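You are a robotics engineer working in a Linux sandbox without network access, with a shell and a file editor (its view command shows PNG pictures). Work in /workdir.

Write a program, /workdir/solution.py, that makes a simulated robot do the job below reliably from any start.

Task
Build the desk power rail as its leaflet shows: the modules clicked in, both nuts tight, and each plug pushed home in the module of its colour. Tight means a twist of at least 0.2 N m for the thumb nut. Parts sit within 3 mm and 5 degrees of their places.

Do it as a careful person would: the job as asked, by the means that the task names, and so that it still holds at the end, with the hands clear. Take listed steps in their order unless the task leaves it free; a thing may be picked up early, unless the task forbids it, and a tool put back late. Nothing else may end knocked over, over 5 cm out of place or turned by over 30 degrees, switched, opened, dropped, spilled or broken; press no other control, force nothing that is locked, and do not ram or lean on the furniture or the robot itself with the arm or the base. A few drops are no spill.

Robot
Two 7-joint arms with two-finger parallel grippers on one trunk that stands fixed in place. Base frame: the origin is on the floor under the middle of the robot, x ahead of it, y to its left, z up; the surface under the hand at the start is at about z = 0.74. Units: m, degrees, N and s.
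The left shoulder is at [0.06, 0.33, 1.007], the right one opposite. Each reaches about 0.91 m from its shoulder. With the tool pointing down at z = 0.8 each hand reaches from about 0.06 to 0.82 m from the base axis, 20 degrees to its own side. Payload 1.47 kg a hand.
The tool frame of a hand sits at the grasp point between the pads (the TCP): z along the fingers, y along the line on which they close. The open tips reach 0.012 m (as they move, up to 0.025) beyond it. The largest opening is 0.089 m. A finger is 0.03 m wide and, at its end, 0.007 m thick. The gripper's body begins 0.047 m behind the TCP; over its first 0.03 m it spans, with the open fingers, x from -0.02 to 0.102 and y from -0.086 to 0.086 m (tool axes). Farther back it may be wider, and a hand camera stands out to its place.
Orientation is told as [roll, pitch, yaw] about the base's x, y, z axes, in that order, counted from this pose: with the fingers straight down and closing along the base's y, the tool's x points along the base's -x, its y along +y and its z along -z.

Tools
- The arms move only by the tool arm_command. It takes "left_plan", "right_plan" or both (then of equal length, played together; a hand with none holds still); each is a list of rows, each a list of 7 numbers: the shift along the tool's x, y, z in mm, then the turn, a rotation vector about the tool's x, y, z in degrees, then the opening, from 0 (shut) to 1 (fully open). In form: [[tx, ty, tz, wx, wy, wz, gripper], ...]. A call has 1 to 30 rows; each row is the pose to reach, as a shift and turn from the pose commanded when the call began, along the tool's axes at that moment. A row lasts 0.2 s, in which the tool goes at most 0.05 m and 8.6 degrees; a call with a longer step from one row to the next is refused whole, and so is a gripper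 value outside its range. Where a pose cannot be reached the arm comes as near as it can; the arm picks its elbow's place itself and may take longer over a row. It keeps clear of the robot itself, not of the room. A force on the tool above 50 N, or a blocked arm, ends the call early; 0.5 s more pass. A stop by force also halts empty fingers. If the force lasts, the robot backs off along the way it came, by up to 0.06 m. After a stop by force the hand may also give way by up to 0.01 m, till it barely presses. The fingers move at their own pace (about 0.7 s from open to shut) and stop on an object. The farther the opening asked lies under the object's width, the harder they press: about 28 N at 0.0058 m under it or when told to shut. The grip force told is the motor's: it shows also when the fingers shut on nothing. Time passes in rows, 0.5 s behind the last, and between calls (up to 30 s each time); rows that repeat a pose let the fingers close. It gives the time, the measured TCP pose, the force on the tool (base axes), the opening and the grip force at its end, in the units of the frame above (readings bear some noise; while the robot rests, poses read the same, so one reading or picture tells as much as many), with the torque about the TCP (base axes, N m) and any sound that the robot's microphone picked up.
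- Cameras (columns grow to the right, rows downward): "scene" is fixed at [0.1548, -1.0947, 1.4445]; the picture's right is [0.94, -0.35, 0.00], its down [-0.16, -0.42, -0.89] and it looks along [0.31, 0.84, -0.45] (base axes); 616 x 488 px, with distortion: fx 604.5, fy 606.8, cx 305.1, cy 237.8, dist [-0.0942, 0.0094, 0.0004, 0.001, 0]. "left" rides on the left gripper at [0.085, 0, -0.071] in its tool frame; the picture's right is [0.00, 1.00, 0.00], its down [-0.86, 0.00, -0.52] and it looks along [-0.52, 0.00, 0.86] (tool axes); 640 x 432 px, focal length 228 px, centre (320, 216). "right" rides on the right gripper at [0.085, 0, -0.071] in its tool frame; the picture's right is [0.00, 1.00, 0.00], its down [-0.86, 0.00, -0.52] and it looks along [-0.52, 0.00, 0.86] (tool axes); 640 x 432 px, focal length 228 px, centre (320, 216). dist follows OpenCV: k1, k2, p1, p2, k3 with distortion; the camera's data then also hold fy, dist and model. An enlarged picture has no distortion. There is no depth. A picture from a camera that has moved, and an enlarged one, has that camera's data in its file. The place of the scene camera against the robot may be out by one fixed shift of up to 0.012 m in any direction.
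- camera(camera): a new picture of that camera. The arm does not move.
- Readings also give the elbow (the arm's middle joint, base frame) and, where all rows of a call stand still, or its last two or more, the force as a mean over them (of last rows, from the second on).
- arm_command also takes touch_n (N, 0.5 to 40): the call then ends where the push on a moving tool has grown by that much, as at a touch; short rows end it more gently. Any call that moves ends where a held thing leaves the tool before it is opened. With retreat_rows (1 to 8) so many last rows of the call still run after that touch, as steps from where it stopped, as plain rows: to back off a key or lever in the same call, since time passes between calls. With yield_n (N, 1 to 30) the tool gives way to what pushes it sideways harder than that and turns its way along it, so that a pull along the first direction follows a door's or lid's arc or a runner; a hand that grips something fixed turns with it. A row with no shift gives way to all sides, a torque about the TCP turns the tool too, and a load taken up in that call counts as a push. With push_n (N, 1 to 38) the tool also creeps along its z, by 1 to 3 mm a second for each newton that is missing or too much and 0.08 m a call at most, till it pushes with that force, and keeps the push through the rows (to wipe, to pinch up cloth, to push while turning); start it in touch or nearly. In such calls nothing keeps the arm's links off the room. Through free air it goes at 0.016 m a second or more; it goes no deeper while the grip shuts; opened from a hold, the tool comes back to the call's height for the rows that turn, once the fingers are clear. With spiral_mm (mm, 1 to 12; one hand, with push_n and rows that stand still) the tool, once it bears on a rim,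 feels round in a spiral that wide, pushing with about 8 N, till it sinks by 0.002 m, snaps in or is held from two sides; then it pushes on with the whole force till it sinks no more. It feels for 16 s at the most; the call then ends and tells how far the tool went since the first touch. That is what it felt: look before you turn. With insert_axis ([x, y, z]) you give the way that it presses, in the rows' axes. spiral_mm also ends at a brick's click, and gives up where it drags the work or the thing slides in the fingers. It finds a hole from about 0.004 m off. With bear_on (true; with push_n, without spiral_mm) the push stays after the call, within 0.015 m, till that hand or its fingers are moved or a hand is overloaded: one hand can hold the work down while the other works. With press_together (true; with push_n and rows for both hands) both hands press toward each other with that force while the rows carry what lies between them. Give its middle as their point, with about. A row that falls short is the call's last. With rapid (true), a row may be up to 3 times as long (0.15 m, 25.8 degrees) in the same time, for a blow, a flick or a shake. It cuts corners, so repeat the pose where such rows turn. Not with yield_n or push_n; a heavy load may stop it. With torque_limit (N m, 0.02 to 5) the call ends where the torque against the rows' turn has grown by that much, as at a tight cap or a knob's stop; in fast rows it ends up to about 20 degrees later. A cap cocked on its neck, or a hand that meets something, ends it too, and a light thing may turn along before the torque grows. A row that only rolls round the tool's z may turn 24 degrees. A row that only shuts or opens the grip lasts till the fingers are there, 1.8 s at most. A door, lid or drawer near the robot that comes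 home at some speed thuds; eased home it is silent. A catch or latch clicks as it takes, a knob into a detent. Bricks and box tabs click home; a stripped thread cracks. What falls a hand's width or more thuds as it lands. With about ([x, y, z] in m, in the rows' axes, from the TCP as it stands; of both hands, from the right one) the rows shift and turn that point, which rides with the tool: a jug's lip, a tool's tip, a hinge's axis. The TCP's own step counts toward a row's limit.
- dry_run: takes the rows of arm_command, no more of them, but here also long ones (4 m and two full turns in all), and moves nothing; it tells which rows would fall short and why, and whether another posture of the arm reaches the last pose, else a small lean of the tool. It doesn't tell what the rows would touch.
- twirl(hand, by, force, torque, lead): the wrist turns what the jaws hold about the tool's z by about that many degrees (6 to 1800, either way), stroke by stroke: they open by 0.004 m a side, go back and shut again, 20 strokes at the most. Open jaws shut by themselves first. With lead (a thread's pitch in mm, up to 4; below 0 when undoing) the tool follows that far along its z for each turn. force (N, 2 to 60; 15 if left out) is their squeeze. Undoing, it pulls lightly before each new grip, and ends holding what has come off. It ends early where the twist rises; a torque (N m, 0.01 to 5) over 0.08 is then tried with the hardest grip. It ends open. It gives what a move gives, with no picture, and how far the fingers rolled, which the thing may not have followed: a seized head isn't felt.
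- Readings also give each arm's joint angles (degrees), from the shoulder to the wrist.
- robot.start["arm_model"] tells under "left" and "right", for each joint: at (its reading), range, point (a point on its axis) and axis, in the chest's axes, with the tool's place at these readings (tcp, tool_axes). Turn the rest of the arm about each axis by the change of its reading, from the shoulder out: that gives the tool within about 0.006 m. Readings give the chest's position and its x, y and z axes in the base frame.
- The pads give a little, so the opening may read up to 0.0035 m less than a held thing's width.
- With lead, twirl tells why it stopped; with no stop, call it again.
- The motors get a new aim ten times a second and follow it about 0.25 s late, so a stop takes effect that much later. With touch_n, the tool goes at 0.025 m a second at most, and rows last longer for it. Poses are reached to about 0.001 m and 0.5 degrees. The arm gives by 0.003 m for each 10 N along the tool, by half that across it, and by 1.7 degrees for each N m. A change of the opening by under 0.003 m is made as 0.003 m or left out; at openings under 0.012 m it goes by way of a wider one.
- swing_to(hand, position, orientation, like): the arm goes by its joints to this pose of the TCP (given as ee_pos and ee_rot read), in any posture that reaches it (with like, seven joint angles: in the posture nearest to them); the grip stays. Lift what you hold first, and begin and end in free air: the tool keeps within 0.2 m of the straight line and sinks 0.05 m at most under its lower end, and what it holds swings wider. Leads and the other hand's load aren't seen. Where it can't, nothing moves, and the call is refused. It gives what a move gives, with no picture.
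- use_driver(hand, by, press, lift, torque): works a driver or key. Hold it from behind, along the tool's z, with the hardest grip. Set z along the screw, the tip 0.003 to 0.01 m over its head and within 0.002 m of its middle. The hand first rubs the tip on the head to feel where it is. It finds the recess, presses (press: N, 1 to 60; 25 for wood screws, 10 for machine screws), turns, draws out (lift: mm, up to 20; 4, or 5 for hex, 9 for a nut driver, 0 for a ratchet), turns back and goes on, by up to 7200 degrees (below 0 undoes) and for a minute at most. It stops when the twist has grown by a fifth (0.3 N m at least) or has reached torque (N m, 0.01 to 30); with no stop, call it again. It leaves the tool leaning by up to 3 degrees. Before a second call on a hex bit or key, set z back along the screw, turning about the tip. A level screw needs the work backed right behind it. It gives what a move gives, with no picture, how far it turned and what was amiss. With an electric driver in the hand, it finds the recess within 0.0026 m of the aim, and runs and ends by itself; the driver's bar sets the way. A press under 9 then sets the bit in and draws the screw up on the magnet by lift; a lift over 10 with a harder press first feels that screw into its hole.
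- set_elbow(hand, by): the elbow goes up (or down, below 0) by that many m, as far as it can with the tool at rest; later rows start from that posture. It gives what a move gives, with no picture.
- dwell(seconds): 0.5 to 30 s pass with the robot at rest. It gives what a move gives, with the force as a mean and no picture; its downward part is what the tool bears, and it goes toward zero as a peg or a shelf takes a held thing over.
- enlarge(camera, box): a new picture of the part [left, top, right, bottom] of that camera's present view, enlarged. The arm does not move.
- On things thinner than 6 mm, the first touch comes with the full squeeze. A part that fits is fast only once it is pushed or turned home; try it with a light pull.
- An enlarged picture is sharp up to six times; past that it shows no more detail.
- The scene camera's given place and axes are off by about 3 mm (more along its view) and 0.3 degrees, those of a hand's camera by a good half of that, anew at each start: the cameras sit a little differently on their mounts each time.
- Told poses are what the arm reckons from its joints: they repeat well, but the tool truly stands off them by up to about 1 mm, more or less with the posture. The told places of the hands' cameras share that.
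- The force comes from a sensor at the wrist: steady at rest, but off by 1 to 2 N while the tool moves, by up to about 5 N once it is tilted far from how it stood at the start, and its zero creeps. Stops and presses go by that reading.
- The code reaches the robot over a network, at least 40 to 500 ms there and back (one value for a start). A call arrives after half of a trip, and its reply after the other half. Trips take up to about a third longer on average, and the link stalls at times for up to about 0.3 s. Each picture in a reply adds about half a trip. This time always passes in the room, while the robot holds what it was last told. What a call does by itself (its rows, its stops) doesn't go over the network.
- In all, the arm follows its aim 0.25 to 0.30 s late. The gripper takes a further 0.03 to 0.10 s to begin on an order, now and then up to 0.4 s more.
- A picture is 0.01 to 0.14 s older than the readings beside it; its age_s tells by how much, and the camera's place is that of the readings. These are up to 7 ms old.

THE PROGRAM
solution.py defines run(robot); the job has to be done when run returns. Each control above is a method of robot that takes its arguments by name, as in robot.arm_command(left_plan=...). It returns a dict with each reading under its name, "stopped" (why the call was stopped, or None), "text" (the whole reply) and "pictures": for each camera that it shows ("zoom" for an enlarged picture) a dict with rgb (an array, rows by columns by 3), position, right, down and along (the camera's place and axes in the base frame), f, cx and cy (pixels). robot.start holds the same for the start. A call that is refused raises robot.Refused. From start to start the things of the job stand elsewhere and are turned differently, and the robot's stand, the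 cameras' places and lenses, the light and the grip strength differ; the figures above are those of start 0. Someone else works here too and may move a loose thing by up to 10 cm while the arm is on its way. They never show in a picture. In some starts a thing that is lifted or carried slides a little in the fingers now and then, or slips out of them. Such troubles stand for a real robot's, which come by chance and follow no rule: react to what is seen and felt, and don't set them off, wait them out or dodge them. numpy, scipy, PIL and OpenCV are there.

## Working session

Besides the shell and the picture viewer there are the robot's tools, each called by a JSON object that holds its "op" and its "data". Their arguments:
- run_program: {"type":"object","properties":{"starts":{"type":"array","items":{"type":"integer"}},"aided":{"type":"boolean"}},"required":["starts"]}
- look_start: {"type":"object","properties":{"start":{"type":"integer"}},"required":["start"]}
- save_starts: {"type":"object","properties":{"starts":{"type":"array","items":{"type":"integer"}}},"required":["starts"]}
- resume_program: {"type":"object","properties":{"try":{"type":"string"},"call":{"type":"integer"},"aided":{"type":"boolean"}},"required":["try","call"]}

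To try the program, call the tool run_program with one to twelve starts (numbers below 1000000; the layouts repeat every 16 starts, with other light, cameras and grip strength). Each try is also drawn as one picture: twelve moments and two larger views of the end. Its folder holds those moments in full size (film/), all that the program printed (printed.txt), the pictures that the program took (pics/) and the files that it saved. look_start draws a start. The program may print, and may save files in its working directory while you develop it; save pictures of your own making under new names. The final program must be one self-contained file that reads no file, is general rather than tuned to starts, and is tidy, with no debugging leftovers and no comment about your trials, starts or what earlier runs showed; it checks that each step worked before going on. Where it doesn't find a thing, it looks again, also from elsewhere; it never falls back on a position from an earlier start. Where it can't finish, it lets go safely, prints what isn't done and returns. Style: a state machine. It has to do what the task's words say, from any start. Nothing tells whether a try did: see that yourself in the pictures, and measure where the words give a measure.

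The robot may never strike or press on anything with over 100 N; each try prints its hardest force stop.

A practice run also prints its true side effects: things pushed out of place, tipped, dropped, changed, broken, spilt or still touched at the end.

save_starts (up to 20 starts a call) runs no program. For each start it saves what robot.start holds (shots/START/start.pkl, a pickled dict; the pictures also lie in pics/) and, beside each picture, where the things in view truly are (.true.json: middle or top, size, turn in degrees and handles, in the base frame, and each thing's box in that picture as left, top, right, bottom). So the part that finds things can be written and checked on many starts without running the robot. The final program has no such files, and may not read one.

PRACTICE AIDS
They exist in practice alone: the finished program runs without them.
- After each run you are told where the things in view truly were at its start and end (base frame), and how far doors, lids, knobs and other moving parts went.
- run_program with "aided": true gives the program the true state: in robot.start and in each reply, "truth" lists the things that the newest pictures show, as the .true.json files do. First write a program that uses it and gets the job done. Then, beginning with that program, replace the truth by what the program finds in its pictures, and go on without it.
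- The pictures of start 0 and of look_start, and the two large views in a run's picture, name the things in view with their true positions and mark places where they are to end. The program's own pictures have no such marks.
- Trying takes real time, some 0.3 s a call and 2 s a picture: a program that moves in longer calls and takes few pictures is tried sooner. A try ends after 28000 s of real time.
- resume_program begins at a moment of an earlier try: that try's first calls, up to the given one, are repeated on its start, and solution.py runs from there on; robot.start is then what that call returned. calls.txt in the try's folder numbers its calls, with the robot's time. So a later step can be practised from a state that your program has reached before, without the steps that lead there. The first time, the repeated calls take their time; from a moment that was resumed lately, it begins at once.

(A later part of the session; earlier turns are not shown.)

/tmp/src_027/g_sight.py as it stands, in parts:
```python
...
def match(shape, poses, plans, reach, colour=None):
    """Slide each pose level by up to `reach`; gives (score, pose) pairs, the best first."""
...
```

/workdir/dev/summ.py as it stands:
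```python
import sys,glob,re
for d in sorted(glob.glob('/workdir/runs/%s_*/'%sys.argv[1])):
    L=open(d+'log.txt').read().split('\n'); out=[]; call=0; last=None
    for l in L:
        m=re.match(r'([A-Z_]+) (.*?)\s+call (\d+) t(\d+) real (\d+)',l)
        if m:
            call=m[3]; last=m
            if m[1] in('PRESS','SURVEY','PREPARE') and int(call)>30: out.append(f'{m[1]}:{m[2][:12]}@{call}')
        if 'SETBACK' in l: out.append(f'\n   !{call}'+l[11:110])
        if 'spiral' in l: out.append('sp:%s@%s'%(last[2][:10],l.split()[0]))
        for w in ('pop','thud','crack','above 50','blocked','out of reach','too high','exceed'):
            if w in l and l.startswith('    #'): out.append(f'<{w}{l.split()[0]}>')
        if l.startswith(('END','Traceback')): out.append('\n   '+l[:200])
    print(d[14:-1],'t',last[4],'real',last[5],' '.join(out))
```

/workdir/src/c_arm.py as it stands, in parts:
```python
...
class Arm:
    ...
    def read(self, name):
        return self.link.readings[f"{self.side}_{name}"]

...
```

{"op": "run_program", "data": {"starts": [235,236,237,238,239,240,241,242], "aided": false}}

```text
start 235: the program ran to its end; ended at 2266 s after 919 calls; force stops 0; side effects: none; picture: runs/033_start235/film.png
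truly, at the start (base frame, m): end block middle [0.751, -0.09, 0.769], turned -166.0 degrees; end block middle [0.705, -0.145, 0.769], turned -90.0 degrees; rail fascia middle [0.625, 0.065, 0.763], turned -90.0 degrees; switch module middle [0.625, 0.302, 0.774], turned -1.0 degrees; white socket module middle [0.469, 0.425, 0.772], turned 38.0 degrees; white socket module middle [0.617, 0.486, 0.763], turned -98.0 degrees; red socket module middle [0.707, 0.136, 0.772], turned 54.0 degrees; blank module middle [0.689, -0.212, 0.769], turned 125.0 degrees; usb module middle [0.535, -0.227, 0.769], turned -41.0 degrees; phone module middle [0.589, -0.311, 0.769], turned -128.0 degrees; network module middle [0.408, -0.277, 0.754], turned -152.0 degrees; audio module middle [0.692, -0.356, 0.754], turned -108.0 degrees; video module middle [0.674, -0.262, 0.769], turned -104.0 degrees; thumb nut middle [0.465, -0.192, 0.765], turned -164.0 degrees; thumb nut middle [0.738, -0.272, 0.765], turned -35.0 degrees; red charger middle [0.71, 0.365, 0.787], turned -90.0 degrees
truly, at the end (base frame, m): end block middle [0.53, 0.245, 0.774], turned -90.0 degrees; end block middle [0.529, -0.117, 0.774], turned -90.0 degrees; rail fascia middle [0.529, 0.064, 0.782], turned -90.0 degrees; switch module middle [0.53, 0.202, 0.779], turned -90.0 degrees; white socket module middle [0.53, 0.11, 0.777], turned 90.0 degrees; white socket module middle [0.53, 0.156, 0.777], turned 90.0 degrees; red socket module middle [0.53, 0.065, 0.777], turned -90.0 degrees; blank module middle [0.53, 0.03, 0.777], turned 90.0 degrees; usb module middle [0.53, 0.007, 0.777], turned -90.0 degrees; phone module middle [0.53, -0.016, 0.777], turned -90.0 degrees; network module middle [0.529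, -0.039, 0.777], turned -90.0 degrees; audio module middle [0.529, -0.062, 0.777], turned -90.0 degrees; video module middle [0.529, -0.085, 0.777], turned -90.0 degrees; thumb nut middle [0.531, 0.246, 0.795], turned -45.0 degrees; thumb nut middle [0.529, -0.116, 0.795], turned 85.0 degrees; red charger middle [0.529, 0.065, 0.8], turned -90.0 degrees
Setback with the first white socket module, could not take the part: the fingers missed the first white socket module.
Setback with the usb module, could not set the part on the table for a better grasp: a pose was out of reach.
The power rail is built.

start 236: the program ran to its end; ended at 2413 s after 1054 calls; force stops 0; side effects: none; picture: runs/033_start236/film.png
truly, at the start (base frame, m): end block middle [0.727, -0.116, 0.769], turned 44.0 degrees; end block middle [0.75, 0.006, 0.769], turned -89.0 degrees; rail fascia middle [0.625, 0.015, 0.763], turned -90.0 degrees; switch module middle [0.437, 0.308, 0.767], turned 120.0 degrees; white socket module middle [0.54, 0.275, 0.772], turned 12.0 degrees; white socket module middle [0.578, 0.361, 0.772], turned -107.0 degrees; red socket module middle [0.685, 0.382, 0.772], turned -22.0 degrees; blank module middle [0.474, -0.408, 0.754], turned -106.0 degrees; usb module middle [0.767, -0.32, 0.769], turned -2.0 degrees; phone module middle [0.639, -0.371, 0.769], turned -91.0 degrees; network module middle [0.475, -0.244, 0.769], turned -168.0 degrees; audio module middle [0.652, -0.245, 0.769], turned 17.0 degrees; video module middle [0.563, -0.344, 0.769], turned -139.0 degrees; thumb nut middle [0.589, -0.25, 0.765], turned -100.0 degrees; thumb nut middle [0.769, -0.385, 0.752], turned -12.0 degrees; red charger middle [0.71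, 0.315, 0.787], turned -90.0 degrees
truly, at the end (base frame, m): end block middle [0.53, -0.166, 0.774], turned 90.0 degrees; rail fascia middle [0.53, 0.014, 0.782], turned -90.0 degrees; switch module middle [0.53, 0.152, 0.779], turned -90.0 degrees; white socket module middle [0.53, 0.06, 0.777], turned -90.0 degrees; white socket module middle [0.53, 0.106, 0.777], turned -90.0 degrees; red socket module middle [0.53, 0.014, 0.777], turned -90.0 degrees; blank module middle [0.53, -0.02, 0.777], turned 90.0 degrees; usb module middle [0.53, -0.043, 0.777], turned -90.0 degrees; phone module middle [0.53, -0.066, 0.777], turned -90.0 degrees; network module middle [0.531, -0.089, 0.777], turned -90.0 degrees; audio module middle [0.531, -0.112, 0.777], turned -90.0 degrees; video module middle [0.531, -0.135, 0.777], turned -90.0 degrees; thumb nut middle [0.53, 0.196, 0.795], turned -99.0 degrees; thumb nut middle [0.531, -0.166, 0.795], turned 87.0 degrees; red charger middle [0.53, 0.014, 0.8], turned -90.0 degrees; orange usb stick middle [0.53, -0.043, 0.8], turned -90.0 degrees
Setback with the blank module, could not take the part: the blank module has moved.
Setback with the blank module, could not look closely at the part: the blank module is not where it was seen.
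Setback with the first end block, could not look closely at the part: the first end block is not where it was seen.
Setback with the first end block, could not look closely at the part: the first end block is not where it was seen.
Setback with the first end block, could not look closely at the part: the first end block is not where it was seen.
Setback with the first end block, could not look closely at the part: the first end block is not where it was seen.
Setback with the first end block, could not look closely at the part: the first end block is not where it was seen.
The power rail is built.

start 237: the program ran to its end; ended at 2049 s after 819 calls; force stops 0; side effects: none; picture: runs/033_start237/film.png
truly, at the start (base frame, m): end block middle [0.712, -0.03, 0.769], turned -153.0 degrees; end block middle [0.732, -0.109, 0.769], turned -8.0 degrees; rail fascia middle [0.625, -0.035, 0.763], turned -90.0 degrees; switch module middle [0.433, 0.272, 0.765], turned 170.0 degrees; white socket module middle [0.735, 0.348, 0.772], turned 76.0 degrees; white socket module middle [0.578, 0.205, 0.772], turned -87.0 degrees; red socket module middle [0.456, 0.145, 0.772], turned -9.0 degrees; blank module middle [0.757, -0.37, 0.769], turned -16.0 degrees; usb module middle [0.738, -0.444, 0.761], turned -86.0 degrees; phone module middle [0.586, -0.408, 0.769], turned -69.0 degrees; network module middle [0.461, -0.315, 0.769], turned 160.0 degrees; audio module middle [0.64, -0.32, 0.769], turned 125.0 degrees; video module middle [0.51, -0.447, 0.751], turned 93.0 degrees; thumb nut middle [0.662, -0.418, 0.765], turned -66.0 degrees; thumb nut middle [0.757, -0.195, 0.765], turned -11.0 degrees; red charger middle [0.71, 0.265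, 0.787], turned -90.0 degrees
truly, at the end (base frame, m): end block middle [0.53, 0.146, 0.774], turned 90.0 degrees; end block middle [0.53, -0.217, 0.774], turned 90.0 degrees; rail fascia middle [0.53, -0.035, 0.782], turned -90.0 degrees; switch module middle [0.53, 0.102, 0.779], turned 90.0 degrees; white socket module middle [0.53, 0.056, 0.777], turned -90.0 degrees; white socket module middle [0.53, 0.01, 0.777], turned 90.0 degrees; red socket module middle [0.53, -0.036, 0.777], turned -90.0 degrees; blank module middle [0.53, -0.07, 0.777], turned -90.0 degrees; usb module middle [0.53, -0.093, 0.777], turned -90.0 degrees; phone module middle [0.53, -0.116, 0.777], turned -90.0 degrees; network module middle [0.53, -0.139, 0.777], turned -90.0 degrees; audio module middle [0.529, -0.162, 0.777], turned -90.0 degrees; video module middle [0.529, -0.185, 0.777], turned -90.0 degrees; thumb nut middle [0.529, -0.216, 0.795], turned 39.0 degrees; thumb nut middle [0.53, 0.146, 0.795], turned 99.0 degrees; red charger middle [0.53, -0.036, 0.8], turned -90.0 degrees
The power rail is built.

start 238: the program ran to its end; ended at 1983 s after 849 calls; force stops 0; side effects: none; picture: runs/033_start238/film.png
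truly, at the start (base frame, m): end block middle [0.693, -0.139, 0.769], turned 151.0 degrees; end block middle [0.698, -0.039, 0.769], turned -46.0 degrees; rail fascia middle [0.625, 0.015, 0.763], turned -90.0 degrees; switch module middle [0.389, 0.307, 0.756], turned 79.0 degrees; white socket module middle [0.469, 0.376, 0.772], turned -55.0 degrees; white socket module middle [0.622, 0.351, 0.772], turned 59.0 degrees; red socket module middle [0.441, 0.177, 0.766], turned -29.0 degrees; blank module middle [0.596, -0.373, 0.769], turned -89.0 degrees; usb module middle [0.62, -0.296, 0.769], turned 132.0 degrees; phone module middle [0.758, -0.312, 0.769], turned -15.0 degrees; network module middle [0.671, -0.321, 0.769], turned -180.0 degrees; audio module middle [0.712, -0.407, 0.754], turned -51.0 degrees; video module middle [0.464, -0.405, 0.754], turned -79.0 degrees; thumb nut middle [0.684, -0.244, 0.765], turned 54.0 degrees; thumb nut middle [0.563, -0.277, 0.765], turned 149.0 degrees; red charger middle [0.71, 0.315, 0.787], turned -90.0 degrees
truly, at the end (base frame, m): end block middle [0.53, -0.166, 0.774], turned -90.0 degrees; end block middle [0.529, 0.196, 0.774], turned 90.0 degrees; rail fascia middle [0.529, 0.016, 0.782], turned -90.0 degrees; switch module middle [0.529, 0.153, 0.779], turned 90.0 degrees; white socket module middle [0.529, 0.107, 0.777], turned 90.0 degrees; white socket module middle [0.529, 0.061, 0.777], turned 90.0 degrees; red socket module middle [0.529, 0.015, 0.777], turned -90.0 degrees; blank module middle [0.529, -0.019, 0.777], turned 90.0 degrees; usb module middle [0.529, -0.043, 0.777], turned -90.0 degrees; phone module middle [0.529, -0.065, 0.777], turned -90.0 degrees; network module middle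 [0.529, -0.089, 0.777], turned -90.0 degrees; audio module middle [0.529, -0.112, 0.777], turned -90.0 degrees; video module middle [0.529, -0.134, 0.777], turned -90.0 degrees; thumb nut middle [0.529, 0.196, 0.795], turned 21.0 degrees; thumb nut middle [0.529, -0.166, 0.795], turned -94.0 degrees; red charger middle [0.529, 0.015, 0.8], turned -90.0 degrees
The power rail is built.

start 239: the program ran to its end; ended at 2191 s after 824 calls; force stops 0; side effects: none; picture: runs/033_start239/film.png
truly, at the start (base frame, m): end block middle [0.741, -0.015, 0.769], turned -158.0 degrees; end block middle [0.746, 0.053, 0.769], turned 53.0 degrees; rail fascia middle [0.625, 0.065, 0.763], turned -90.0 degrees; switch module middle [0.614, 0.492, 0.764], turned -89.0 degrees; white socket module middle [0.474, 0.431, 0.772], turned 161.0 degrees; white socket module middle [0.515, 0.347, 0.772], turned -92.0 degrees; red socket module middle [0.691, 0.141, 0.772], turned 98.0 degrees; blank module middle [0.428, -0.242, 0.751], turned -33.0 degrees; usb module middle [0.6, -0.245, 0.772], turned -90.0 degrees; phone module middle [0.765, -0.307, 0.769], turned -73.0 degrees; network module middle [0.53, -0.22, 0.769], turned 143.0 degrees; audio module middle [0.657, -0.225, 0.769], turned 18.0 degrees; video module middle [0.51, -0.3, 0.772], turned -90.0 degrees; thumb nut middle [0.585, -0.302, 0.765], turned -130.0 degrees; thumb nut middle [0.667, -0.304, 0.765], turned -51.0 degrees; red charger middle [0.71, 0.365, 0.787], turned -90.0 degrees
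truly, at the end (base frame, m): end block middle [0.529, -0.116, 0.774], turned -90.0 degrees; rail fascia middle [0.529, 0.064, 0.782], turned -90.0 degrees; white socket module middle [0.529, 0.156, 0.777], turned 90.0 degrees; white socket module middle [0.529, 0.11, 0.777], turned 90.0 degrees; red socket module middle [0.529, 0.064, 0.777], turned -90.0 degrees; blank module middle [0.529, 0.03, 0.777], turned -90.0 degrees; usb module middle [0.529, 0.007, 0.777], turned -90.0 degrees; phone module middle [0.529, -0.016, 0.777], turned -90.0 degrees; network module middle [0.529, -0.039, 0.777], turned -90.0 degrees; audio module middle [0.529, -0.062, 0.777], turned -90.0 degrees; video module middle [0.529, -0.085, 0.777], turned -90.0 degrees; thumb nut middle [0.529, -0.116, 0.795], turned 47.0 degrees; orange usb stick middle [0.529, 0.007, 0.8], turned -90.0 degrees; blue network tester middle [0.529, -0.039, 0.8], turned -90.0 degrees; purple video stick middle [0.529, -0.085, 0.806], turned -90.0 degrees; table bin middle [0.535, -0.565, 0.783], turned 90.0 degrees
Setback with the blank module, could not take the part: the blank module has moved.
Setback with the blank module, could not look closely at the part: the blank module is not where it was seen.
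The power rail is built.

start 240: the program ran to its end; ended at 1989 s after 861 calls; force stops 0; side effects: none; picture: runs/033_start240/film.png
truly, at the start (base frame, m): end block middle [0.526, -0.182, 0.769], turned 132.0 degrees; end block middle [0.743, -0.161, 0.769], turned 17.0 degrees; rail fascia middle [0.625, 0.065, 0.763], turned -90.0 degrees; switch module middle [0.688, 0.444, 0.774], turned 78.0 degrees; white socket module middle [0.605, 0.445, 0.772], turned 3.0 degrees; white socket module middle [0.705, 0.105, 0.772], turned -58.0 degrees; red socket module middle [0.462, 0.286, 0.772], turned -161.0 degrees; blank module middle [0.693, -0.338, 0.763], turned -90.0 degrees; usb module middle [0.43, -0.219, 0.759], turned -172.0 degrees; phone module middle [0.596, -0.378, 0.751], turned -3.0 degrees; network module middle [0.746, -0.322, 0.769], turned -105.0 degrees; audio module middle [0.593, -0.247, 0.769], turned 88.0 degrees; video module middle [0.522, -0.285, 0.769], turned 66.0 degrees; thumb nut middle [0.681, -0.211, 0.765], turned 28.0 degrees; thumb nut middle [0.755, -0.257, 0.765], turned 51.0 degrees; red charger middle [0.71, 0.365, 0.787], turned -90.0 degrees
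truly, at the end (base frame, m): end block middle [0.529, -0.115, 0.774], turned 90.0 degrees; rail fascia middle [0.529, 0.065, 0.782], turned -90.0 degrees; switch module middle [0.529, 0.203, 0.779], turned -90.0 degrees; white socket module middle [0.529, 0.157, 0.777], turned -90.0 degrees; white socket module middle [0.529, 0.111, 0.777], turned 90.0 degrees; red socket module middle [0.529, 0.065, 0.777], turned -90.0 degrees; blank module middle [0.529, 0.031, 0.777], turned 90.0 degrees; usb module middle [0.529, 0.008, 0.777], turned -90.0 degrees; phone module middle [0.529, -0.015, 0.777], turned -90.0 degrees; network module middle [0.529, -0.038, 0.777], turned -90.0 degrees; audio module middle [0.529, -0.06, 0.777], turned -90.0 degrees; video module middle [0.529, -0.084, 0.777], turned -90.0 degrees; thumb nut middle [0.529, 0.247, 0.795], turned 133.0 degrees; thumb nut middle [0.529, -0.115, 0.795], turned 155.0 degrees; red charger middle [0.529, 0.065, 0.8], turned -90.0 degrees; orange usb stick middle [0.529, 0.008, 0.8], turned -90.0 degrees
Setback with the video module, could not look closely at the part: the video module is not where it was seen.
The power rail is built.

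start 241: the program ran to its end; ended at 1846 s after 755 calls; force stops 0; side effects: none; picture: runs/033_start241/film.png
truly, at the start (base frame, m): end block middle [0.75, -0.197, 0.769], turned -22.0 degrees; end block middle [0.731, -0.086, 0.769], turned 47.0 degrees; rail fascia middle [0.625, -0.085, 0.763], turned -90.0 degrees; switch module middle [0.597, 0.241, 0.774], turned 164.0 degrees; white socket module middle [0.671, 0.301, 0.772], turned 81.0 degrees; white socket module middle [0.458, 0.118, 0.772], turned 167.0 degrees; red socket module middle [0.696, -0.011, 0.772], turned -45.0 degrees; blank module middle [0.458, -0.411, 0.769], turned 171.0 degrees; usb module middle [0.747, -0.513, 0.754], turned -113.0 degrees; phone module middle [0.417, -0.358, 0.754], turned -150.0 degrees; network module middle [0.51, -0.34, 0.772], turned -90.0 degrees; audio module middle [0.509, -0.452, 0.769], turned 179.0 degrees; video module middle [0.733, -0.345, 0.769], turned -57.0 degrees; thumb nut middle [0.65, -0.389, 0.765], turned -40.0 degrees; thumb nut middle [0.664, -0.468, 0.765], turned 21.0 degrees; red charger middle [0.71, 0.215, 0.787], turned -90.0 degrees
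truly, at the end (base frame, m): end block middle [0.529, -0.266, 0.774], turned 90.0 degrees; end block middle [0.53, 0.096, 0.774], turned -90.0 degrees; rail fascia middle [0.529, -0.086, 0.782], turned -90.0 degrees; switch module middle [0.53, 0.053, 0.779], turned -90.0 degrees; white socket module middle [0.53, 0.007, 0.777], turned 90.0 degrees; white socket module middle [0.53, -0.039, 0.777], turned -90.0 degrees; red socket module middle [0.53, -0.085, 0.777], turned -90.0 degrees; blank module middle [0.53, -0.119, 0.777], turned -90.0 degrees; usb module middle [0.53, -0.143, 0.777], turned -90.0 degrees; phone module middle [0.529, -0.166, 0.777], turned -90.0 degrees; network module middle [0.529, -0.188, 0.777], turned -90.0 degrees; audio module middle [0.529, -0.211, 0.777], turned -90.0 degrees; video module middle [0.529, -0.234, 0.777], turned -90.0 degrees; thumb nut middle [0.53, 0.096, 0.795], turned 81.0 degrees; thumb nut middle [0.529, -0.266, 0.795], turned 140.0 degrees; red charger middle [0.53, -0.085, 0.8], turned -90.0 degrees
The power rail is built.

start 242: the program ran to its end; ended at 2431 s after 1058 calls; force stops 0; side effects: none; picture: runs/033_start242/film.png
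truly, at the start (base frame, m): end block middle [0.743, 0.013, 0.769], turned -54.0 degrees; end block middle [0.733, -0.198, 0.769], turned -120.0 degrees; rail fascia middle [0.625, 0.015, 0.763], turned -90.0 degrees; switch module middle [0.486, 0.293, 0.774], turned -159.0 degrees; white socket module middle [0.522, 0.401, 0.772], turned 127.0 degrees; white socket module middle [0.606, 0.275, 0.772], turned 104.0 degrees; red socket module middle [0.437, 0.07, 0.764], turned 7.0 degrees; blank module middle [0.46, -0.391, 0.751], turned 77.0 degrees; usb module middle [0.6, -0.372, 0.769], turned -68.0 degrees; phone module middle [0.649, -0.242, 0.769], turned 174.0 degrees; network module middle [0.518, -0.437, 0.751], turned 21.0 degrees; audio module middle [0.681, 0.06, 0.769], turned 172.0 degrees; video module middle [0.554, -0.317, 0.769], turned -114.0 degrees; thumb nut middle [0.415, -0.273, 0.747], turned -44.0 degrees; thumb nut middle [0.735, -0.368, 0.765], turned 76.0 degrees; red charger middle [0.71, 0.315, 0.787], turned -90.0 degrees
truly, at the end (base frame, m): end block middle [0.529, 0.195, 0.774], turned -90.0 degrees; end block middle [0.529, -0.166, 0.774], turned 90.0 degrees; rail fascia middle [0.529, 0.014, 0.782], turned -90.0 degrees; switch module middle [0.529, 0.152, 0.779], turned -90.0 degrees; white socket module middle [0.529, 0.106, 0.777], turned -90.0 degrees; white socket module middle [0.529, 0.06, 0.777], turned -90.0 degrees; red socket module middle [0.529, 0.014, 0.777], turned -90.0 degrees; blank module middle [0.529, -0.021, 0.777], turned 90.0 degrees; usb module middle [0.529, -0.044, 0.777], turned -90.0 degrees; phone module middle [0.529, -0.067, 0.777], turned -90.0 degrees; network module middle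 [0.529, -0.09, 0.777], turned -90.0 degrees; audio module middle [0.529, -0.113, 0.777], turned -90.0 degrees; video module middle [0.529, -0.135, 0.777], turned -90.0 degrees; thumb nut middle [0.529, 0.195, 0.795], turned 37.0 degrees; thumb nut middle [0.529, -0.167, 0.795], turned -164.0 degrees; red charger middle [0.528, 0.014, 0.8], turned -90.0 degrees
Setback with the switch module, could not line the part up over its seat: the part slipped from the fingers.
Setback with the switch module, could not line the part up over its seat: the part slipped from the fingers.
Setback with the red socket module, could not take the part: the red socket module has moved.
Setback with the red socket module, could not look closely at the part: the red socket module is not where it was seen.
The power rail is built.
```

```bash
cd /workdir && grep -l EXCEPTION runs/033_*/log.txt; python3 dev/summ.py 033 | grep -v "END None" | cut -c1-170; grep -n -E "LOCATE first end block|examine first end block|survey \[" runs/033_start236/log.txt | sed -E "s/.*survey .*(\('first end [^)]*\), \('second end[^)]*\)).*/survey \1/" | cut -c1-140
```

```text
033_start235 t 2260 real 3321 
   !88 PICK first white socket module the fingers missed the first white socket module SURVEY:first white @98 <out of reach#283> 
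   !280 SET_DOWN usb module a pose was out of reach 
   END could not set the part on the table for a better grasp: a pose was out of reach []
033_start236 t 2408 real 3326 
   !159 PICK blank module the blank module has moved 
   !162 LOCATE blank module the blank module is not where it was seen SURVEY:blank module@171 
   !579 LOCATE first end block the first end block is not where it was seen SURVEY:first end bl@585 
   !603 LOCATE first end block the first end block is not where it was seen SURVEY:first end bl@609 
   !626 LOCATE first end block the first end block is not where it was seen SURVEY:first end bl@632 
   !652 LOCATE first end block the first end block is not where it was seen SURVEY:first end bl@658 
   !678 LOCATE first end block the first end block is not where it was seen SURVEY:first end bl@687 
   END could not look closely at the part: the first end block is not where it was seen []
033_start237 t 2044 real 2970 
033_start238 t 1978 real 2914 
033_start239 t 2184 real 3291 
   !210 PICK blank module the blank module has moved 
   !216 LOCATE blank module the blank module is not where it was seen SURVEY:blank module@222 
   END could not look closely at the part: the blank module is not where it was seen []
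033_start240 t 1984 real 2975 
   !430 LOCATE video module the video module is not where it was seen SURVEY:video module@435 PRESS:video module@513 
   END could not look closely at the part: the video module is not where it was seen []
033_start241 t 1841 real 2793 
033_start242 t 2426 real 3590 
   !49 ALIGN switch module the part slipped from the fingers SURVEY:switch modul@51 
   !85 ALIGN switch module the part slipped from the fingers SURVEY:switch modul@87 PRESS:first white @165 
   !211 PICK red socket module the red socket module has moved 
   !214 LOCATE red socket module the red socket module is not where it was seen SURVEY:red socket m@220 
   END could not look closely at the part: the red socket module is not where it was seen []
survey ('first end ', [728, -115, 769]), ('second end', [749, 7, 772])
survey ('first end ', [728, -115, 769]), ('second end', [749, 7, 772])
894:LOCATE first end block  call 559 t1103 real 1454
902:  examine first end block 0.71 [750.1   6.9 768.4] tilt 0
924:LOCATE first end block  call 579 t1142 real 1495
930:  examine first end block 0.23 [384.4 116.7 750.8] tilt 0
931:  !!SETBACK LOCATE first end block the first end block is not where it was seen
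954:  examine first end block 0.47 [384.8 115.7 750.9] tilt 0
955:  examine first end block 0.47 [384.8 115.7 750.9] tilt 0
956:  examine first end block 0.47 [384.8 115.7 750.9] tilt 0
survey ('first end ', [385, 116, 751]), ('second end', [728, -115, 769])
959:LOCATE first end block  call 603 t1181 real 1533
965:  examine first end block 0.22 [384.5 116.5 750.6] tilt 0
966:  !!SETBACK LOCATE first end block the first end block is not where it was seen
988:  examine first end block 0.49 [384.6 115.9 751. ] tilt 0
989:  examine first end block 0.49 [384.6 115.9 751. ] tilt 0
990:  examine first end block 0.49 [384.6 115.9 751. ] tilt 0
survey ('first end ', [385, 116, 751]), ('second end', [728, -115, 769])
993:LOCATE first end block  call 626 t1226 real 1575
999:  examine first end block 0.19 [384.5 117.2 751. ] tilt 0
1000:  !!SETBACK LOCATE first end block the first end block is not where it was seen
1025:  examine first end block 0.44 [384.8 115.8 751. ] tilt 0
1026:  examine first end block 0.44 [384.8 115.8 751. ] tilt 0
1027:  examine first end block 0.44 [384.8 115.8 751. ] tilt 0
survey ('first end ', [385, 116, 751]), ('second end', [728, -115, 769])
1030:LOCATE first end block  call 652 t1276 real 1623
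1036:  examine first end block 0.20 [384.5 116.9 750.8] tilt 0
1037:  !!SETBACK LOCATE first end block the first end block is not where it was seen
1062:  examine first end block 0.44 [384.8 115.9 751. ] tilt 0
1063:  examine first end block 0.44 [384.8 115.9 751. ] tilt 0
1064:  examine first end block 0.44 [384.8 115.9 751. ] tilt 0
survey ('first end ', [385, 116, 751]), ('second end', [728, -115, 769])
1067:LOCATE first end block  call 678 t1329 real 1672
1076:  examine first end block 0.18 [384.3 116.9 751.1] tilt 0
1077:  !!SETBACK LOCATE first end block the first end block is not where it was seen
1105:  examine first end block 0.47 [384.7 115.6 750.9] tilt 0
1106:  examine first end block 0.47 [384.7 115.6 750.9] tilt 0
1107:  examine first end block 0.47 [384.7 115.6 750.9] tilt 0
survey ('first end ', [385, 116, 751]), ('second end', [728, -115, 769])
1110:LOCATE first end block  call 710 t1402 real 1732
1116:  examine first end block 0.29 [384.7 117.1 751. ] tilt 0
```

```bash
cd /workdir && grep -n "def examine" -A42 src/h_bench.py; cat dev/t62.py | head -30
```

```text
180:    def examine(self, part, place, pictures, **options):
181-        """Search for a part round a place, not taking the rail's own lines for it; gives (score, pose)."""
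182-        pictures, seat = self.showing(place, pictures), self.seat(part)
183-        guesses = [] if part.pose is None else [part.pose]
184-        if part.kind == "plug" and np.linalg.norm((place - seat[:3, 3])[:2]) < 35 * MM:
185-            guesses += [seat @ T for T in seat_guesses(part)]
186-        levels, screens = self.levels(place, part), self.screens(place, part)
187-        score, T = recognise(part, pictures, place, levels, screens, guesses, **options)
188-        return score * (1 - ramp(self.see_through(part, T, pictures), 0.5, 0.75)), T
189-
190-    def find_missing(self, pictures, least=0.2):
191-        """Share out the things that the pictures show among the parts that have no pose."""
192-        missing = [part for part in self.parts if part.pose is None and part.kind != "fascia"]
193-        plans, places, found = self.plans(pictures), [], {}
194-        for part in {part.looks: part for part in missing}.values():
195-            spots = self.spots(part.colour, plans)
196-            if part.last_seen is not None:
197-                spots += self.strays(part, pictures)
198-            for strength, place in spots:
199-                score, T = self.examine(part, place, pictures, good=0.45)
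200-                middle = apply(T, part.shape.middle)
201-                if score > least and Room(self.known() + [(CHANNEL, self.rail)]).distances(middle).min() > 2 * MM:
202-                    k = [*(np.linalg.norm(other - middle) < 21 * MM for other in places), True].index(True)
203-                    places[k:k + 1] = places[k:k + 1] or [middle]
204-                    doubts = sum(looks == part.looks and np.linalg.norm(middle - other) < 20 * MM
205-                                 for looks, other in self.decoys)
206-                    entry = score * (0.3 + 0.7 * ramp(strength, 0.1, 0.85)) * 0.4 ** doubts, tidy(part, T)
207-                    found[part.looks, k] = max(entry, found.get((part.looks, k), entry), key=first)
208-        scores = np.array([[found.get((part.looks, k), [0])[0] for k in range(len(places))] for part in missing])
209-        for i, k in zip(*linear_sum_assignment(scores.reshape(len(missing), len(places)), maximize=True)):
210-            if scores[i, k]:
211-                missing[i].pose = found[missing[i].looks, k][1]
212-
213-    def in_holder(self, plug, pictures):
214-        """The pose of a plug if it stands in its holder, else None."""
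215-        T = self.rail @ pose(np.array([plug.stand, HOLDER_Y, HOLDER_TOP]) * MM)
216-        views, screens = self.showing(T[:3, 3], pictures, 3), self.screens(T[:3, 3], plug)
217-        T, score = fit(plug.shape, T, views, WIDE, STANDING, screens)
218-        if score > 0.2 and painted(plug, T, views, screens) > 0.5:
219-            return T
220-
221-    def still_there(self, part, pictures):
222-        """Whether the pictures show a part where it is believed to lie."""
exec(open('/workdir/dev/lib.py').read())
ims=[];lab=[]
for arg in sys.argv[1:]:
    r,a=arg.split('@'); a=int(a); d='/workdir/runs/%s/'%r
    e=[x[3] for x in states(d) if x[2]==a and x[0]=='LOCATE'][0]
    s,b=snap(d+'s%04d_LOCATE.pkl'%a); part=b.parts[s['part']]
    pics=[load(f) for f in pics_after(d,a,e)]; place=part.middle
    sc,T=b.examine(part,place,pics); scr=b.screens(place,part)
    for p in pics[:2]:
        u,v=np.round(p.project(apply(T,part.shape.middle))).astype(int); u=np.clip(u,110,530); v=np.clip(v,100,332)
        for im in (cv2.resize(p.rgb,None,fx=2,fy=2,interpolation=cv2.INTER_CUBIC),overlay(p,[(part.shape,T)],2,screens=scr)):
            ims.append(im[2*v-200:2*v+200,2*u-220:2*u+220]); lab.append(arg+' %.2f'%sc)
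sheet('show',ims,cols=4,scale=0.8,labels=lab)
```

```bash
cd /workdir && python3 dev/t62.py 033_start236@579 033_start236@626 033_start236@710; cat src/e_fit.py
```

```text
# ---------------------------------------------------- fitting shapes to edges

class EdgeField:
    """Measures how far the nearest edge of a picture lies from expected edge points."""

    def __init__(self, picture):
        self.picture, self.levels = picture, {}

    def level(self, k):
        """The picture at 1 / 2**k of its size, and the slope that its grain alone gives."""
        if k not in self.levels:
            image = cv2.pyrDown(self.level(k - 1)[0]) if k else \
                cv2.GaussianBlur(self.picture.rgb.astype(np.float32), (0, 0), 0.8)
            slope = np.linalg.norm(image[::3, 2:] - image[::3, :-2], axis=2) / 2
            self.levels[k] = image, float(np.percentile(slope, 35))
        return self.levels[k]

    def search(self, pixels, normals, reach):
        """Offsets along the normals (pixels) and the strengths (0 to 1) of the edges there."""
        k = int(np.clip(np.log2(max(reach, 1) / 3.5), 0, 3))
        image, grain = self.level(k)
        n = int(np.clip(np.ceil(reach / 2 ** k), 2, 9)) + 2
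        steps = np.arange(-n, n + 1)
        grid = (pixels[:, None, None] / 2 ** k + steps[:, None] * normals[:, None, None]
                + np.array([-2.0, 0, 2])[:, None, None] * (normals[:, ::-1] * [1, -1])[:, None, None])
        grid = grid.reshape(len(pixels), -1, 2).astype(np.float32)
        values = cv2.remap(image, grid, None, cv2.INTER_LINEAR, borderMode=cv2.BORDER_REPLICATE)
        values = values.reshape(len(pixels), 3, -1, 3)
        across = values.mean(axis=1)
        slope = np.linalg.norm(across[:, 2:] - across[:, :-2], axis=2) / 2
        along = np.linalg.norm(values[:, 2, 2:-2] - values[:, 0, 2:-2], axis=2) / 4
        before, peak, after = slope[:, :-2], slope[:, 1:-1], slope[:, 2:]
        fraction = np.clip(0.5 * (after - before) / (2 * peak - before - after + 1e-6), -0.5, 0.5)
        offsets = (steps[2:-2] + fraction) * 2 ** k
        clear = np.maximum(peak - 1.5 * along - grain, 0) * ((peak >= before) & (peak >= after))
        strength = clear / (clear + 1.0 + grain)
        best = np.argmax(strength * np.exp(-(offsets / reach) ** 2 * 1.5), axis=1)
        rows = np.arange(len(pixels))
        return offsets[rows, best], strength[rows, best]


def no_screens(picture):
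    return ()


def unscreened(picture, points, screens):
    """Which points lie in the picture and behind none of its (shape, pose, margin) screens."""
    pixels = picture.project(points)
    keep = ((pixels > 4) & (pixels < picture.size - 5)).all(axis=1)
    for screen, S, margin in screens(picture):
        back = inverse(S)
        keep[keep] = ~screen.hides(apply(back, picture.eye), apply(back, points[keep]), margin)
    return keep


def visible_edges(shape, T, picture, screens):
    lines = shape.edges(apply(inverse(T), picture.eye))
    return lines[unscreened(picture, apply(T, lines[:, :3]), screens)]


def measure(lines, T, picture, reach):
    """For each edge point: its miss (m), the edge's strength and the way that a shift acts."""
    points, tangents = apply(T, lines[:, :3]), lines[:, 3:] @ T[:3, :3].T
    pixels = picture.project(points)
    run = picture.project(points + tangents * MM) - pixels
    normals = unit(run[:, ::-1] * [1, -1] + 1e-9)
    scale = ((points - picture.eye) @ picture.camera[:3, 2]) / picture.f
    offsets, strength = picture.field.search(pixels, normals, reach / np.median(scale))
    slant = ((pixels - picture.centre) * normals).sum(axis=1, keepdims=True) / picture.f
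    ways = np.hstack([normals, -slant]) @ picture.camera[:3, :3].T
    length = np.minimum(np.linalg.norm(run, axis=1) * scale / MM, 1)
    return offsets * scale, strength, ways, length


WIDE, NEAR, FINE = (4, 4, 3, 2, 1.4, 1, 0.7), (2.5, 1.8, 1.2, 0.8, 0.6, 0.6), (1.0, 0.7, 0.6, 0.6)


def fit(shape, T, pictures, reaches=NEAR, leeway=None, screens=no_screens, axes=np.eye(3)):
    """Move the shape from pose T onto the pictures' edges.

    `reaches` are the search widths of the rounds (mm). `leeway` (mm and degrees, along
    `axes`) ties the result to T. Gives the pose and the share of edges that were found.
    """
    start, pivot = T, shape.middle
    leeway = np.array([20] * 3 + [40] * 3 if leeway is None else leeway) * np.repeat([MM, np.pi / 180], 3)
    tie = np.kron(np.eye(2), axes.T) / leeway[:, None]
    pixel = min(np.linalg.norm(apply(T, pivot) - p.eye) / p.f for p in pictures)
    for i, reach in enumerate(np.maximum(np.array(reaches) * MM, 1.3 * min(pixel, MM))):
        if i % 3 == 0 or i == len(reaches) - 1:
            seen = [(p, visible_edges(shape, T, p, screens)) for p in pictures]
            seen = [(p, lines) for p, lines in seen if len(lines)]
        if not seen:
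            return T, 0.0
        miss, strength, ways, length = map(np.concatenate, zip(*(measure(l, T, p, reach) for p, l in seen)))
        levers = (np.vstack([l[:, :3] for _, l in seen]) - pivot) @ T[:3, :3].T
        J = np.hstack([ways, np.cross(levers, ways)])
        drift = np.concatenate([apply(start, pivot) - apply(T, pivot), np.radians(rotvec(start[:3, :3] @ T[:3, :3].T))])
        step = np.zeros(6)
        for width in reach * np.array([1.0, 0.5, 0.35]):
            weight = length * strength / (1 + ((miss - J @ step) / width) ** 2) ** 2 / (1.5 * reach) ** 2
            step = np.linalg.solve((J.T * weight) @ J + tie.T @ tie, (J.T * weight) @ miss + tie.T @ tie @ drift)
        R = Rotation.from_rotvec(step[3:]).as_matrix() @ T[:3, :3]
        T = pose(apply(T, pivot) + step[:3] - R @ pivot, R)
    found = strength * np.exp(-((miss - J @ step) / (0.6 * reach)) ** 2)
    return T, float(found @ length / length.sum())
```

View /workdir/view/show.png

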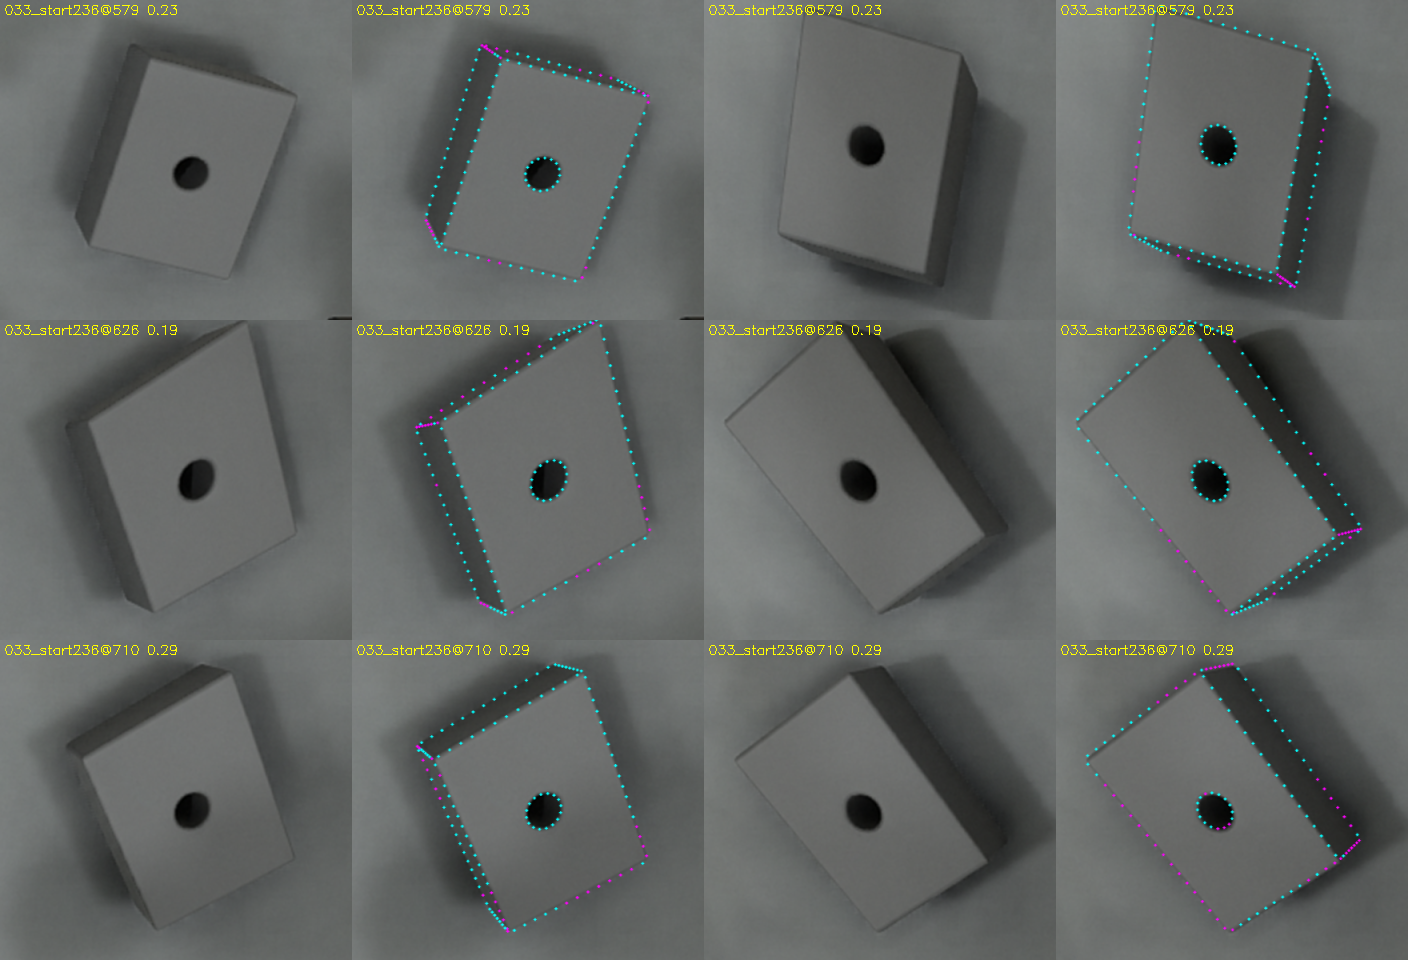

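```bash
cd /workdir && grep -n "def recognise" -A40 src/g_sight.py; grep -n "def painted" -A22 src/g_sight.py; grep -n "def pose_under_hand" -A14 src/g_sight.py; grep -n "def see_through" -A14 src/h_bench.py; cat dev/lib.py | head -50 | cut -c1-200; python3 - <<'E'
import glob,re,collections
ok=collections.defaultdict(list);bad=[]
for f in sorted(glob.glob('/workdir/runs/0[23]*/log.txt')):
    L=open(f).read().split('\n'); st=None
    for i,l in enumerate(L):
        m=re.match(r'([A-Z_]+) (.*)  call (\d+)',l)
        if m: st=m; first=True
        m=re.match(r'  examine (.*) (\d\.\d\d) \[(.*)\]',l)
        if m and st and st[1]=='LOCATE' and first:
            first=False; z=float(m[3].split()[2])
            (bad if 'SETBACK' in L[i+1] else ok[m[1].replace('first ','').replace('second ','')]).append((float(m[2]),f.split('/')[-2]+'@'+st[3],m[1][:14]))
for k,v in ok.items(): print(k,len(v),[x[0] for x in sorted(v)[:8]])
print(sorted(bad)[::-1][:24],len(bad))
E
```

```text
251:def recognise(part, pictures, place, levels, screens, guesses, reach=18 * MM, good=0.55):
252-    """Search round a place for the part, resting on one of the levels; gives (score, pose)."""
253-    shape = part.shape
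254-    centre = [*place[:2], np.mean(levels) + 12 * MM]
255-    plans = [Plan(picture, centre, shape.radius + reach + 35 * MM, 1.3 * MM) for picture in pictures]
256-
257-    def merit(pair):
258-        """A pose's score, with a bonus for explaining more edges, such as those of a plug's pin."""
259-        edges = sum(len(visible_edges(shape, pair[1], picture, screens)) for picture in pictures)
260-        return pair[0] * edges ** (0.5 if part.kind == "plug" else 0.25)
261-
262-    def refined(poses, count):
263-        rough = [fit(shape, T, pictures, WIDE, screens=screens)[::-1] for T in poses]
264-        return [max((settle(part, V, pictures, levels, screens) for V in lookalikes(part, T)), key=merit)
265-                for T in distinct(rough, part, count)]
266-
267-    found = refined(guesses, 2)
268-    for flat in (True, False):
269-        poses = [shape.resting(R, place, level) for R in attitudes(part, flat) for level in levels]
270-        matches = distinct(match(shape, poses, plans, reach, part.colour), part, 5 if flat else 14)
271-        found += refined(matches, 2 if flat else 3)
272-        if max(found, key=first)[0] > good:
273-            break
274-    return max(found, key=merit)
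275-
276-
277-def ends_found(T, pictures, screens):
278-    """How well the fascia's ends show in this pose; its long edges alone are easily mistaken."""
279-    return fit(FASCIA_ENDS, T, pictures, FINE[1:3], (1, 0.1, 1, 0.5, 0.3, 0.1), screens, T[:3, :3])[1]
280-
281-
282-def settle_fascia(T, pictures, screens, slide=60):
283-    """Fit the fascia, sliding it lengthwise by up to this much (mm) till its ends show; gives (score, pose)."""
284-    room, found = Room([thing[:2] for thing in screens(pictures[0])[:-1]]), []
285-    for along in sorted(range(-slide, slide + 1, 6), key=abs):
286-        fitted, score = fit(FASCIA, T @ pose(along * MM * X), pictures, WIDE + FINE, screens=screens)
287-        ends = apply(fitted, FASCIA_ENDS.marks[:, :3])
288-        buried = (room.heights(ends) > ends[:, 2] + 4 * MM).mean()
289-        found.append((min(score, ends_found(fitted, pictures, screens)) * (1 - ramp(buried, 0.1, 0.3)), fitted))
290-        if found[-1][0] > FASCIA_SEEN:
291-            break
187:def painted(part, T, pictures, screens=no_screens):
188-    """How well the colour where the part should show agrees with its own (0 to 1)."""
189-    shape, shares, shades = part.shape, [], []
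190-    core = max(shape.solids, key=lambda solid: np.prod(solid[1] - solid[0]))
191-    steps = np.vstack([scale * spread(40) for scale in (0.45, 0.8)])
192-    inner = apply(T, core.mean(axis=0) + steps * (core[1] - core[0]) / 2)
193-    around = apply(T, shape.middle) + np.vstack([ring(0, 0, 0, 2 * shape.radius / MM + d, 40)[:, :3] for d in (30, 50)])
194-    for picture in pictures:
195-        inside, outside = sample(picture, inner[unscreened(picture, inner, screens)]), sample(picture, around)
196-        if len(inside) > 20:
197-            shade, share = tones(inside, 0)[0], likeness(part.colour, inside, picture.balance)
198-            if part.shape is SWITCH:
199-                rocker = likeness("red", inside, picture.balance) * (share.mean() > 0.2)
200-                shade, share = np.percentile(shade, 30), np.maximum(share, rocker)
201-            elif part.shape is NUT:
202-                share = np.maximum(share, shade > GLARE)
203-            shares.append(share.mean())
204-            if len(outside) > 8:
205-                shades.append(np.median(shade) - np.median(tones(outside, 0)[0]))
206-    shade = np.mean(shades) if shades else None
207-    bright = 1.0 if shade is None else {"white": ramp(shade, -0.15, 0.1), "black": 1 - ramp(shade, -0.35, -0.1),
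208-                                        "grey": 1 - ramp(shade, 0.15, 0.35)}.get(part.colour, 1.0)
209-    return float(np.mean(shares) * bright) if shares else 0.0
305:def pose_under_hand(part, picture, screens):
306-    """Fit a part once more, in the view from which the fingers go down to it; gives (score, pose)."""
307-    long, steps = part.kind == "fascia", np.linspace(-3, 3, 5)
308-    axes, leeway = part.pose[:3, :3] if long else np.eye(3), (0.01 if long else 2, 2, 0.7, 0.7, 0.7, 2)
309-    found = []
310-    for x, y in itertools.product([0] if long else steps, steps):
311-        start = shifted(part.pose, axes @ [x, y, 0] * MM)
312-        T, score = fit(part.shape, start, [picture], NEAR[2:], leeway, screens, axes)
313-        found.append((score * (1 - 0.01 * np.hypot(x, y)), T))
314-    return max(found, key=first)
315-
316-
317-def held_pose(part, hold, picture):
318-    """Fit a part between the fingers, where it may have slid down or turned; gives (score, pose).
319-
170:    def see_through(self, part, T, pictures):
171-        """How plainly the rail's lines show where a part in this pose would hide them (0 to 1)."""
172-        strengths = [0.0] * 10
173-        for picture in pictures:
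174-            lines = visible_edges(RAIL, self.rail, picture, self.screens(T[:3, 3], part, rail=False))
175-            lines = lines[~unscreened(picture, apply(self.rail, lines[:, :3]), lambda _: [(part.shape, T, -3 * MM)])]
176-            if len(lines):
177-                strengths += list(measure(lines, self.rail, picture, 1.5 * MM)[1])
178-        return float(np.mean(strengths))
179-
180-    def examine(self, part, place, pictures, **options):
181-        """Search for a part round a place, not taking the rail's own lines for it; gives (score, pose)."""
182-        pictures, seat = self.showing(place, pictures), self.seat(part)
183-        guesses = [] if part.pose is None else [part.pose]
184-        if part.kind == "plug" and np.linalg.norm((place - seat[:3, 3])[:2]) < 35 * MM:
import pickle,time,glob,sys,os
for f in sorted(glob.glob('/workdir/src/[a-i]_*.py')): exec(compile(open(f).read(),f,'exec'))
np.set_printoptions(precision=4,suppress=True,linewidth=200)
def load(fn):
    d=pickle.load(open(fn if fn.endswith('.pkl') else fn+'.pkl','rb'))
    if 'png' in d: d['rgb']=cv2.imdecode(np.frombuffer(d['png'],np.uint8),1)[:,:,::-1].copy()
    if 'camera' not in d:
        d['camera']=pose(d['position'],Rotation.from_matrix(np.array([d['right'],d['down'],d['along']]).T).as_matrix()); d['tool']=d['camera']@inverse(NOMINAL_MOUNT); d['gap']=FULL_GAP
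    p=Picture(d,d['camera'],d['tool'],d['gap']); p.extra=d.get('extra'); p.name=fn
    return p
def sheet(out,ims,cols=3,scale=1.0,gain=1.0,labels=None):
    o=[]
    for i,im in enumerate(ims):
        im=np.clip(im[:,:,::-1]*gain,0,255).astype('uint8')
        if scale!=1: im=cv2.resize(im,None,fx=scale,fy=scale,interpolation=cv2.INTER_AREA if scale<1 else cv2.INTER_CUBIC)
        im=np.ascontiguousarray(im)
        if labels: cv2.putText(im,str(labels[i]),(4,14),0,0.45,(0,255,255),1)
        o.append(im)
    H=max(i.shape[0] for i in o);W=max(i.shape[1] for i in o)
    o=[cv2.copyMakeBorder(i,0,H-i.shape[0],0,W-i.shape[1],0) for i in o]
    while len(o)%cols: o.append(np.zeros_like(o[0]))
    cv2.imwrite('/workdir/view/'+out+'.png',np.vstack([np.hstack(o[i:i+cols]) for i in range(0,len(o),cols)]))
def overlay(pic,items,up=1,gain=1.0,screens=no_screens):
    im=np.clip(pic.rgb*gain,0,255).astype('uint8')
    if up!=1: im=cv2.resize(im,None,fx=up,fy=up,interpolation=cv2.INTER_CUBIC)
    for shape,T in items:
        l=visible_edges(shape,T,pic,screens)
        if not len(l): continue
        m,s,w,ln=measure(l,T,pic,0.6*MM)
        for uv,mm,ss in zip(pic.project(apply(T,l[:,:3])),m,s):
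            ok=ss*np.exp(-(mm/0.36/MM)**2)
            cv2.circle(im,tuple(np.round(((uv+0.5)*up-0.5)*16).astype(int)),20,(0,255,255) if ok>0.3 else (255,0,255),-1,cv2.LINE_AA,4)
    return im
def all_lines(shape,eye):
    h=shape.hides; shape.hides=lambda e,p,g=0: np.zeros(len(p),bool)
    l=shape.edges(eye); shape.hides=h
    return l
def bundle(make,par,free,inst,reaches=(1.2,0.8,0.6,0.5,0.5,0.4,0.4),screens=no_screens,verbose=True,psig=3.0):
    """inst: list of dict(pics,T,leeway,prior)"""
    par=dict(par); par0=dict(par)
    for reach in np.array(reaches)*MM:
        sh=make(**par); pert=[make(**{**par,k:par[k]+1e-4}) for k in free]
        H=np.eye(len(free))/psig**2; g=np.array([par0[k]-par[k] for k in free])/psig**2; back=[]; sc=[]
        for I in inst:
            T=I['T']; Js=[];Ms=[];Ws=[];F=[]
            for p in I['pics']:
                eye=apply(inverse(T),p.eye); L=all_lines(sh,eye)
                P=apply(T,L[:,:3]); uv=p.project(P)
                keep=~sh.hides(eye,L[:,:3])&((uv>4)&(uv<p.size-5)).all(1)
                for s,S,m in screens(p): keep&=~s.hides(apply(inverse(S),p.eye),apply(inverse(S),P),m)
switch module 53 [0.37, 0.43, 0.45, 0.46, 0.46, 0.47, 0.48, 0.48]
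white socket module 88 [0.46, 0.47, 0.47, 0.48, 0.48, 0.48, 0.48, 0.49]
red socket module 44 [0.43, 0.44, 0.46, 0.48, 0.48, 0.48, 0.48, 0.49]
blank module 94 [0.49, 0.51, 0.52, 0.52, 0.53, 0.54, 0.54, 0.55]
usb module 86 [0.43, 0.45, 0.46, 0.47, 0.49, 0.51, 0.51, 0.51]
phone module 88 [0.37, 0.46, 0.48, 0.48, 0.51, 0.52, 0.52, 0.53]
network module 82 [0.45, 0.46, 0.46, 0.48, 0.48, 0.48, 0.49, 0.5]
audio module 81 [0.42, 0.44, 0.45, 0.46, 0.47, 0.47, 0.47, 0.47]
video module 79 [0.42, 0.46, 0.46, 0.46, 0.47, 0.47, 0.47, 0.47]
end block 82 [0.27, 0.27, 0.29, 0.3, 0.5, 0.51, 0.52, 0.54]
thumb nut 105 [0.44, 0.46, 0.46, 0.48, 0.49, 0.49, 0.49, 0.5]
usb stick 26 [0.25, 0.26, 0.34, 0.36, 0.37, 0.4, 0.5, 0.5]
video stick 3 [0.55, 0.55, 0.66]
network tester 30 [0.26, 0.29, 0.31, 0.32, 0.33, 0.39, 0.4, 0.49]
red charger 2 [0.46, 0.54]
[(0.26, '021_start60@595', 'first end bloc'), (0.23, '033_start236@579', 'first end bloc'), (0.22, '033_start236@603', 'first end bloc'), (0.2, '033_start236@652', 'first end bloc'), (0.19, '033_start236@626', 'first end bloc'), (0.18, '033_start236@678', 'first end bloc'), (0.13, '021_start60@292', 'usb module'), (0.11, '033_start240@430', 'video module'), (0.0, '033_start242@214', 'red socket mod'), (0.0, '033_start239@216', 'blank module'), (0.0, '033_start236@162', 'blank module'), (0.0, '028_start228@421', 'video module'), (0.0, '024_start213@203', 'blank module'), (0.0, '024_start209@331', 'network module'), (0.0, '024_start207@321', 'network module'), (0.0, '023_start202@137', 'red socket mod'), (0.0, '023_start201@188', 'blank module'), (0.0, '021_start61@205', 'blank module'), (0.0, '021_start53@194', 'blank module'), (0.0, '021_start48@185', 'blank module'), (0.0, '020_start60@103', 'second white s'), (0.0, '020_start57@217', 'usb module'),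 (0.0, '020_start48@101', 'second white s')] 23
```

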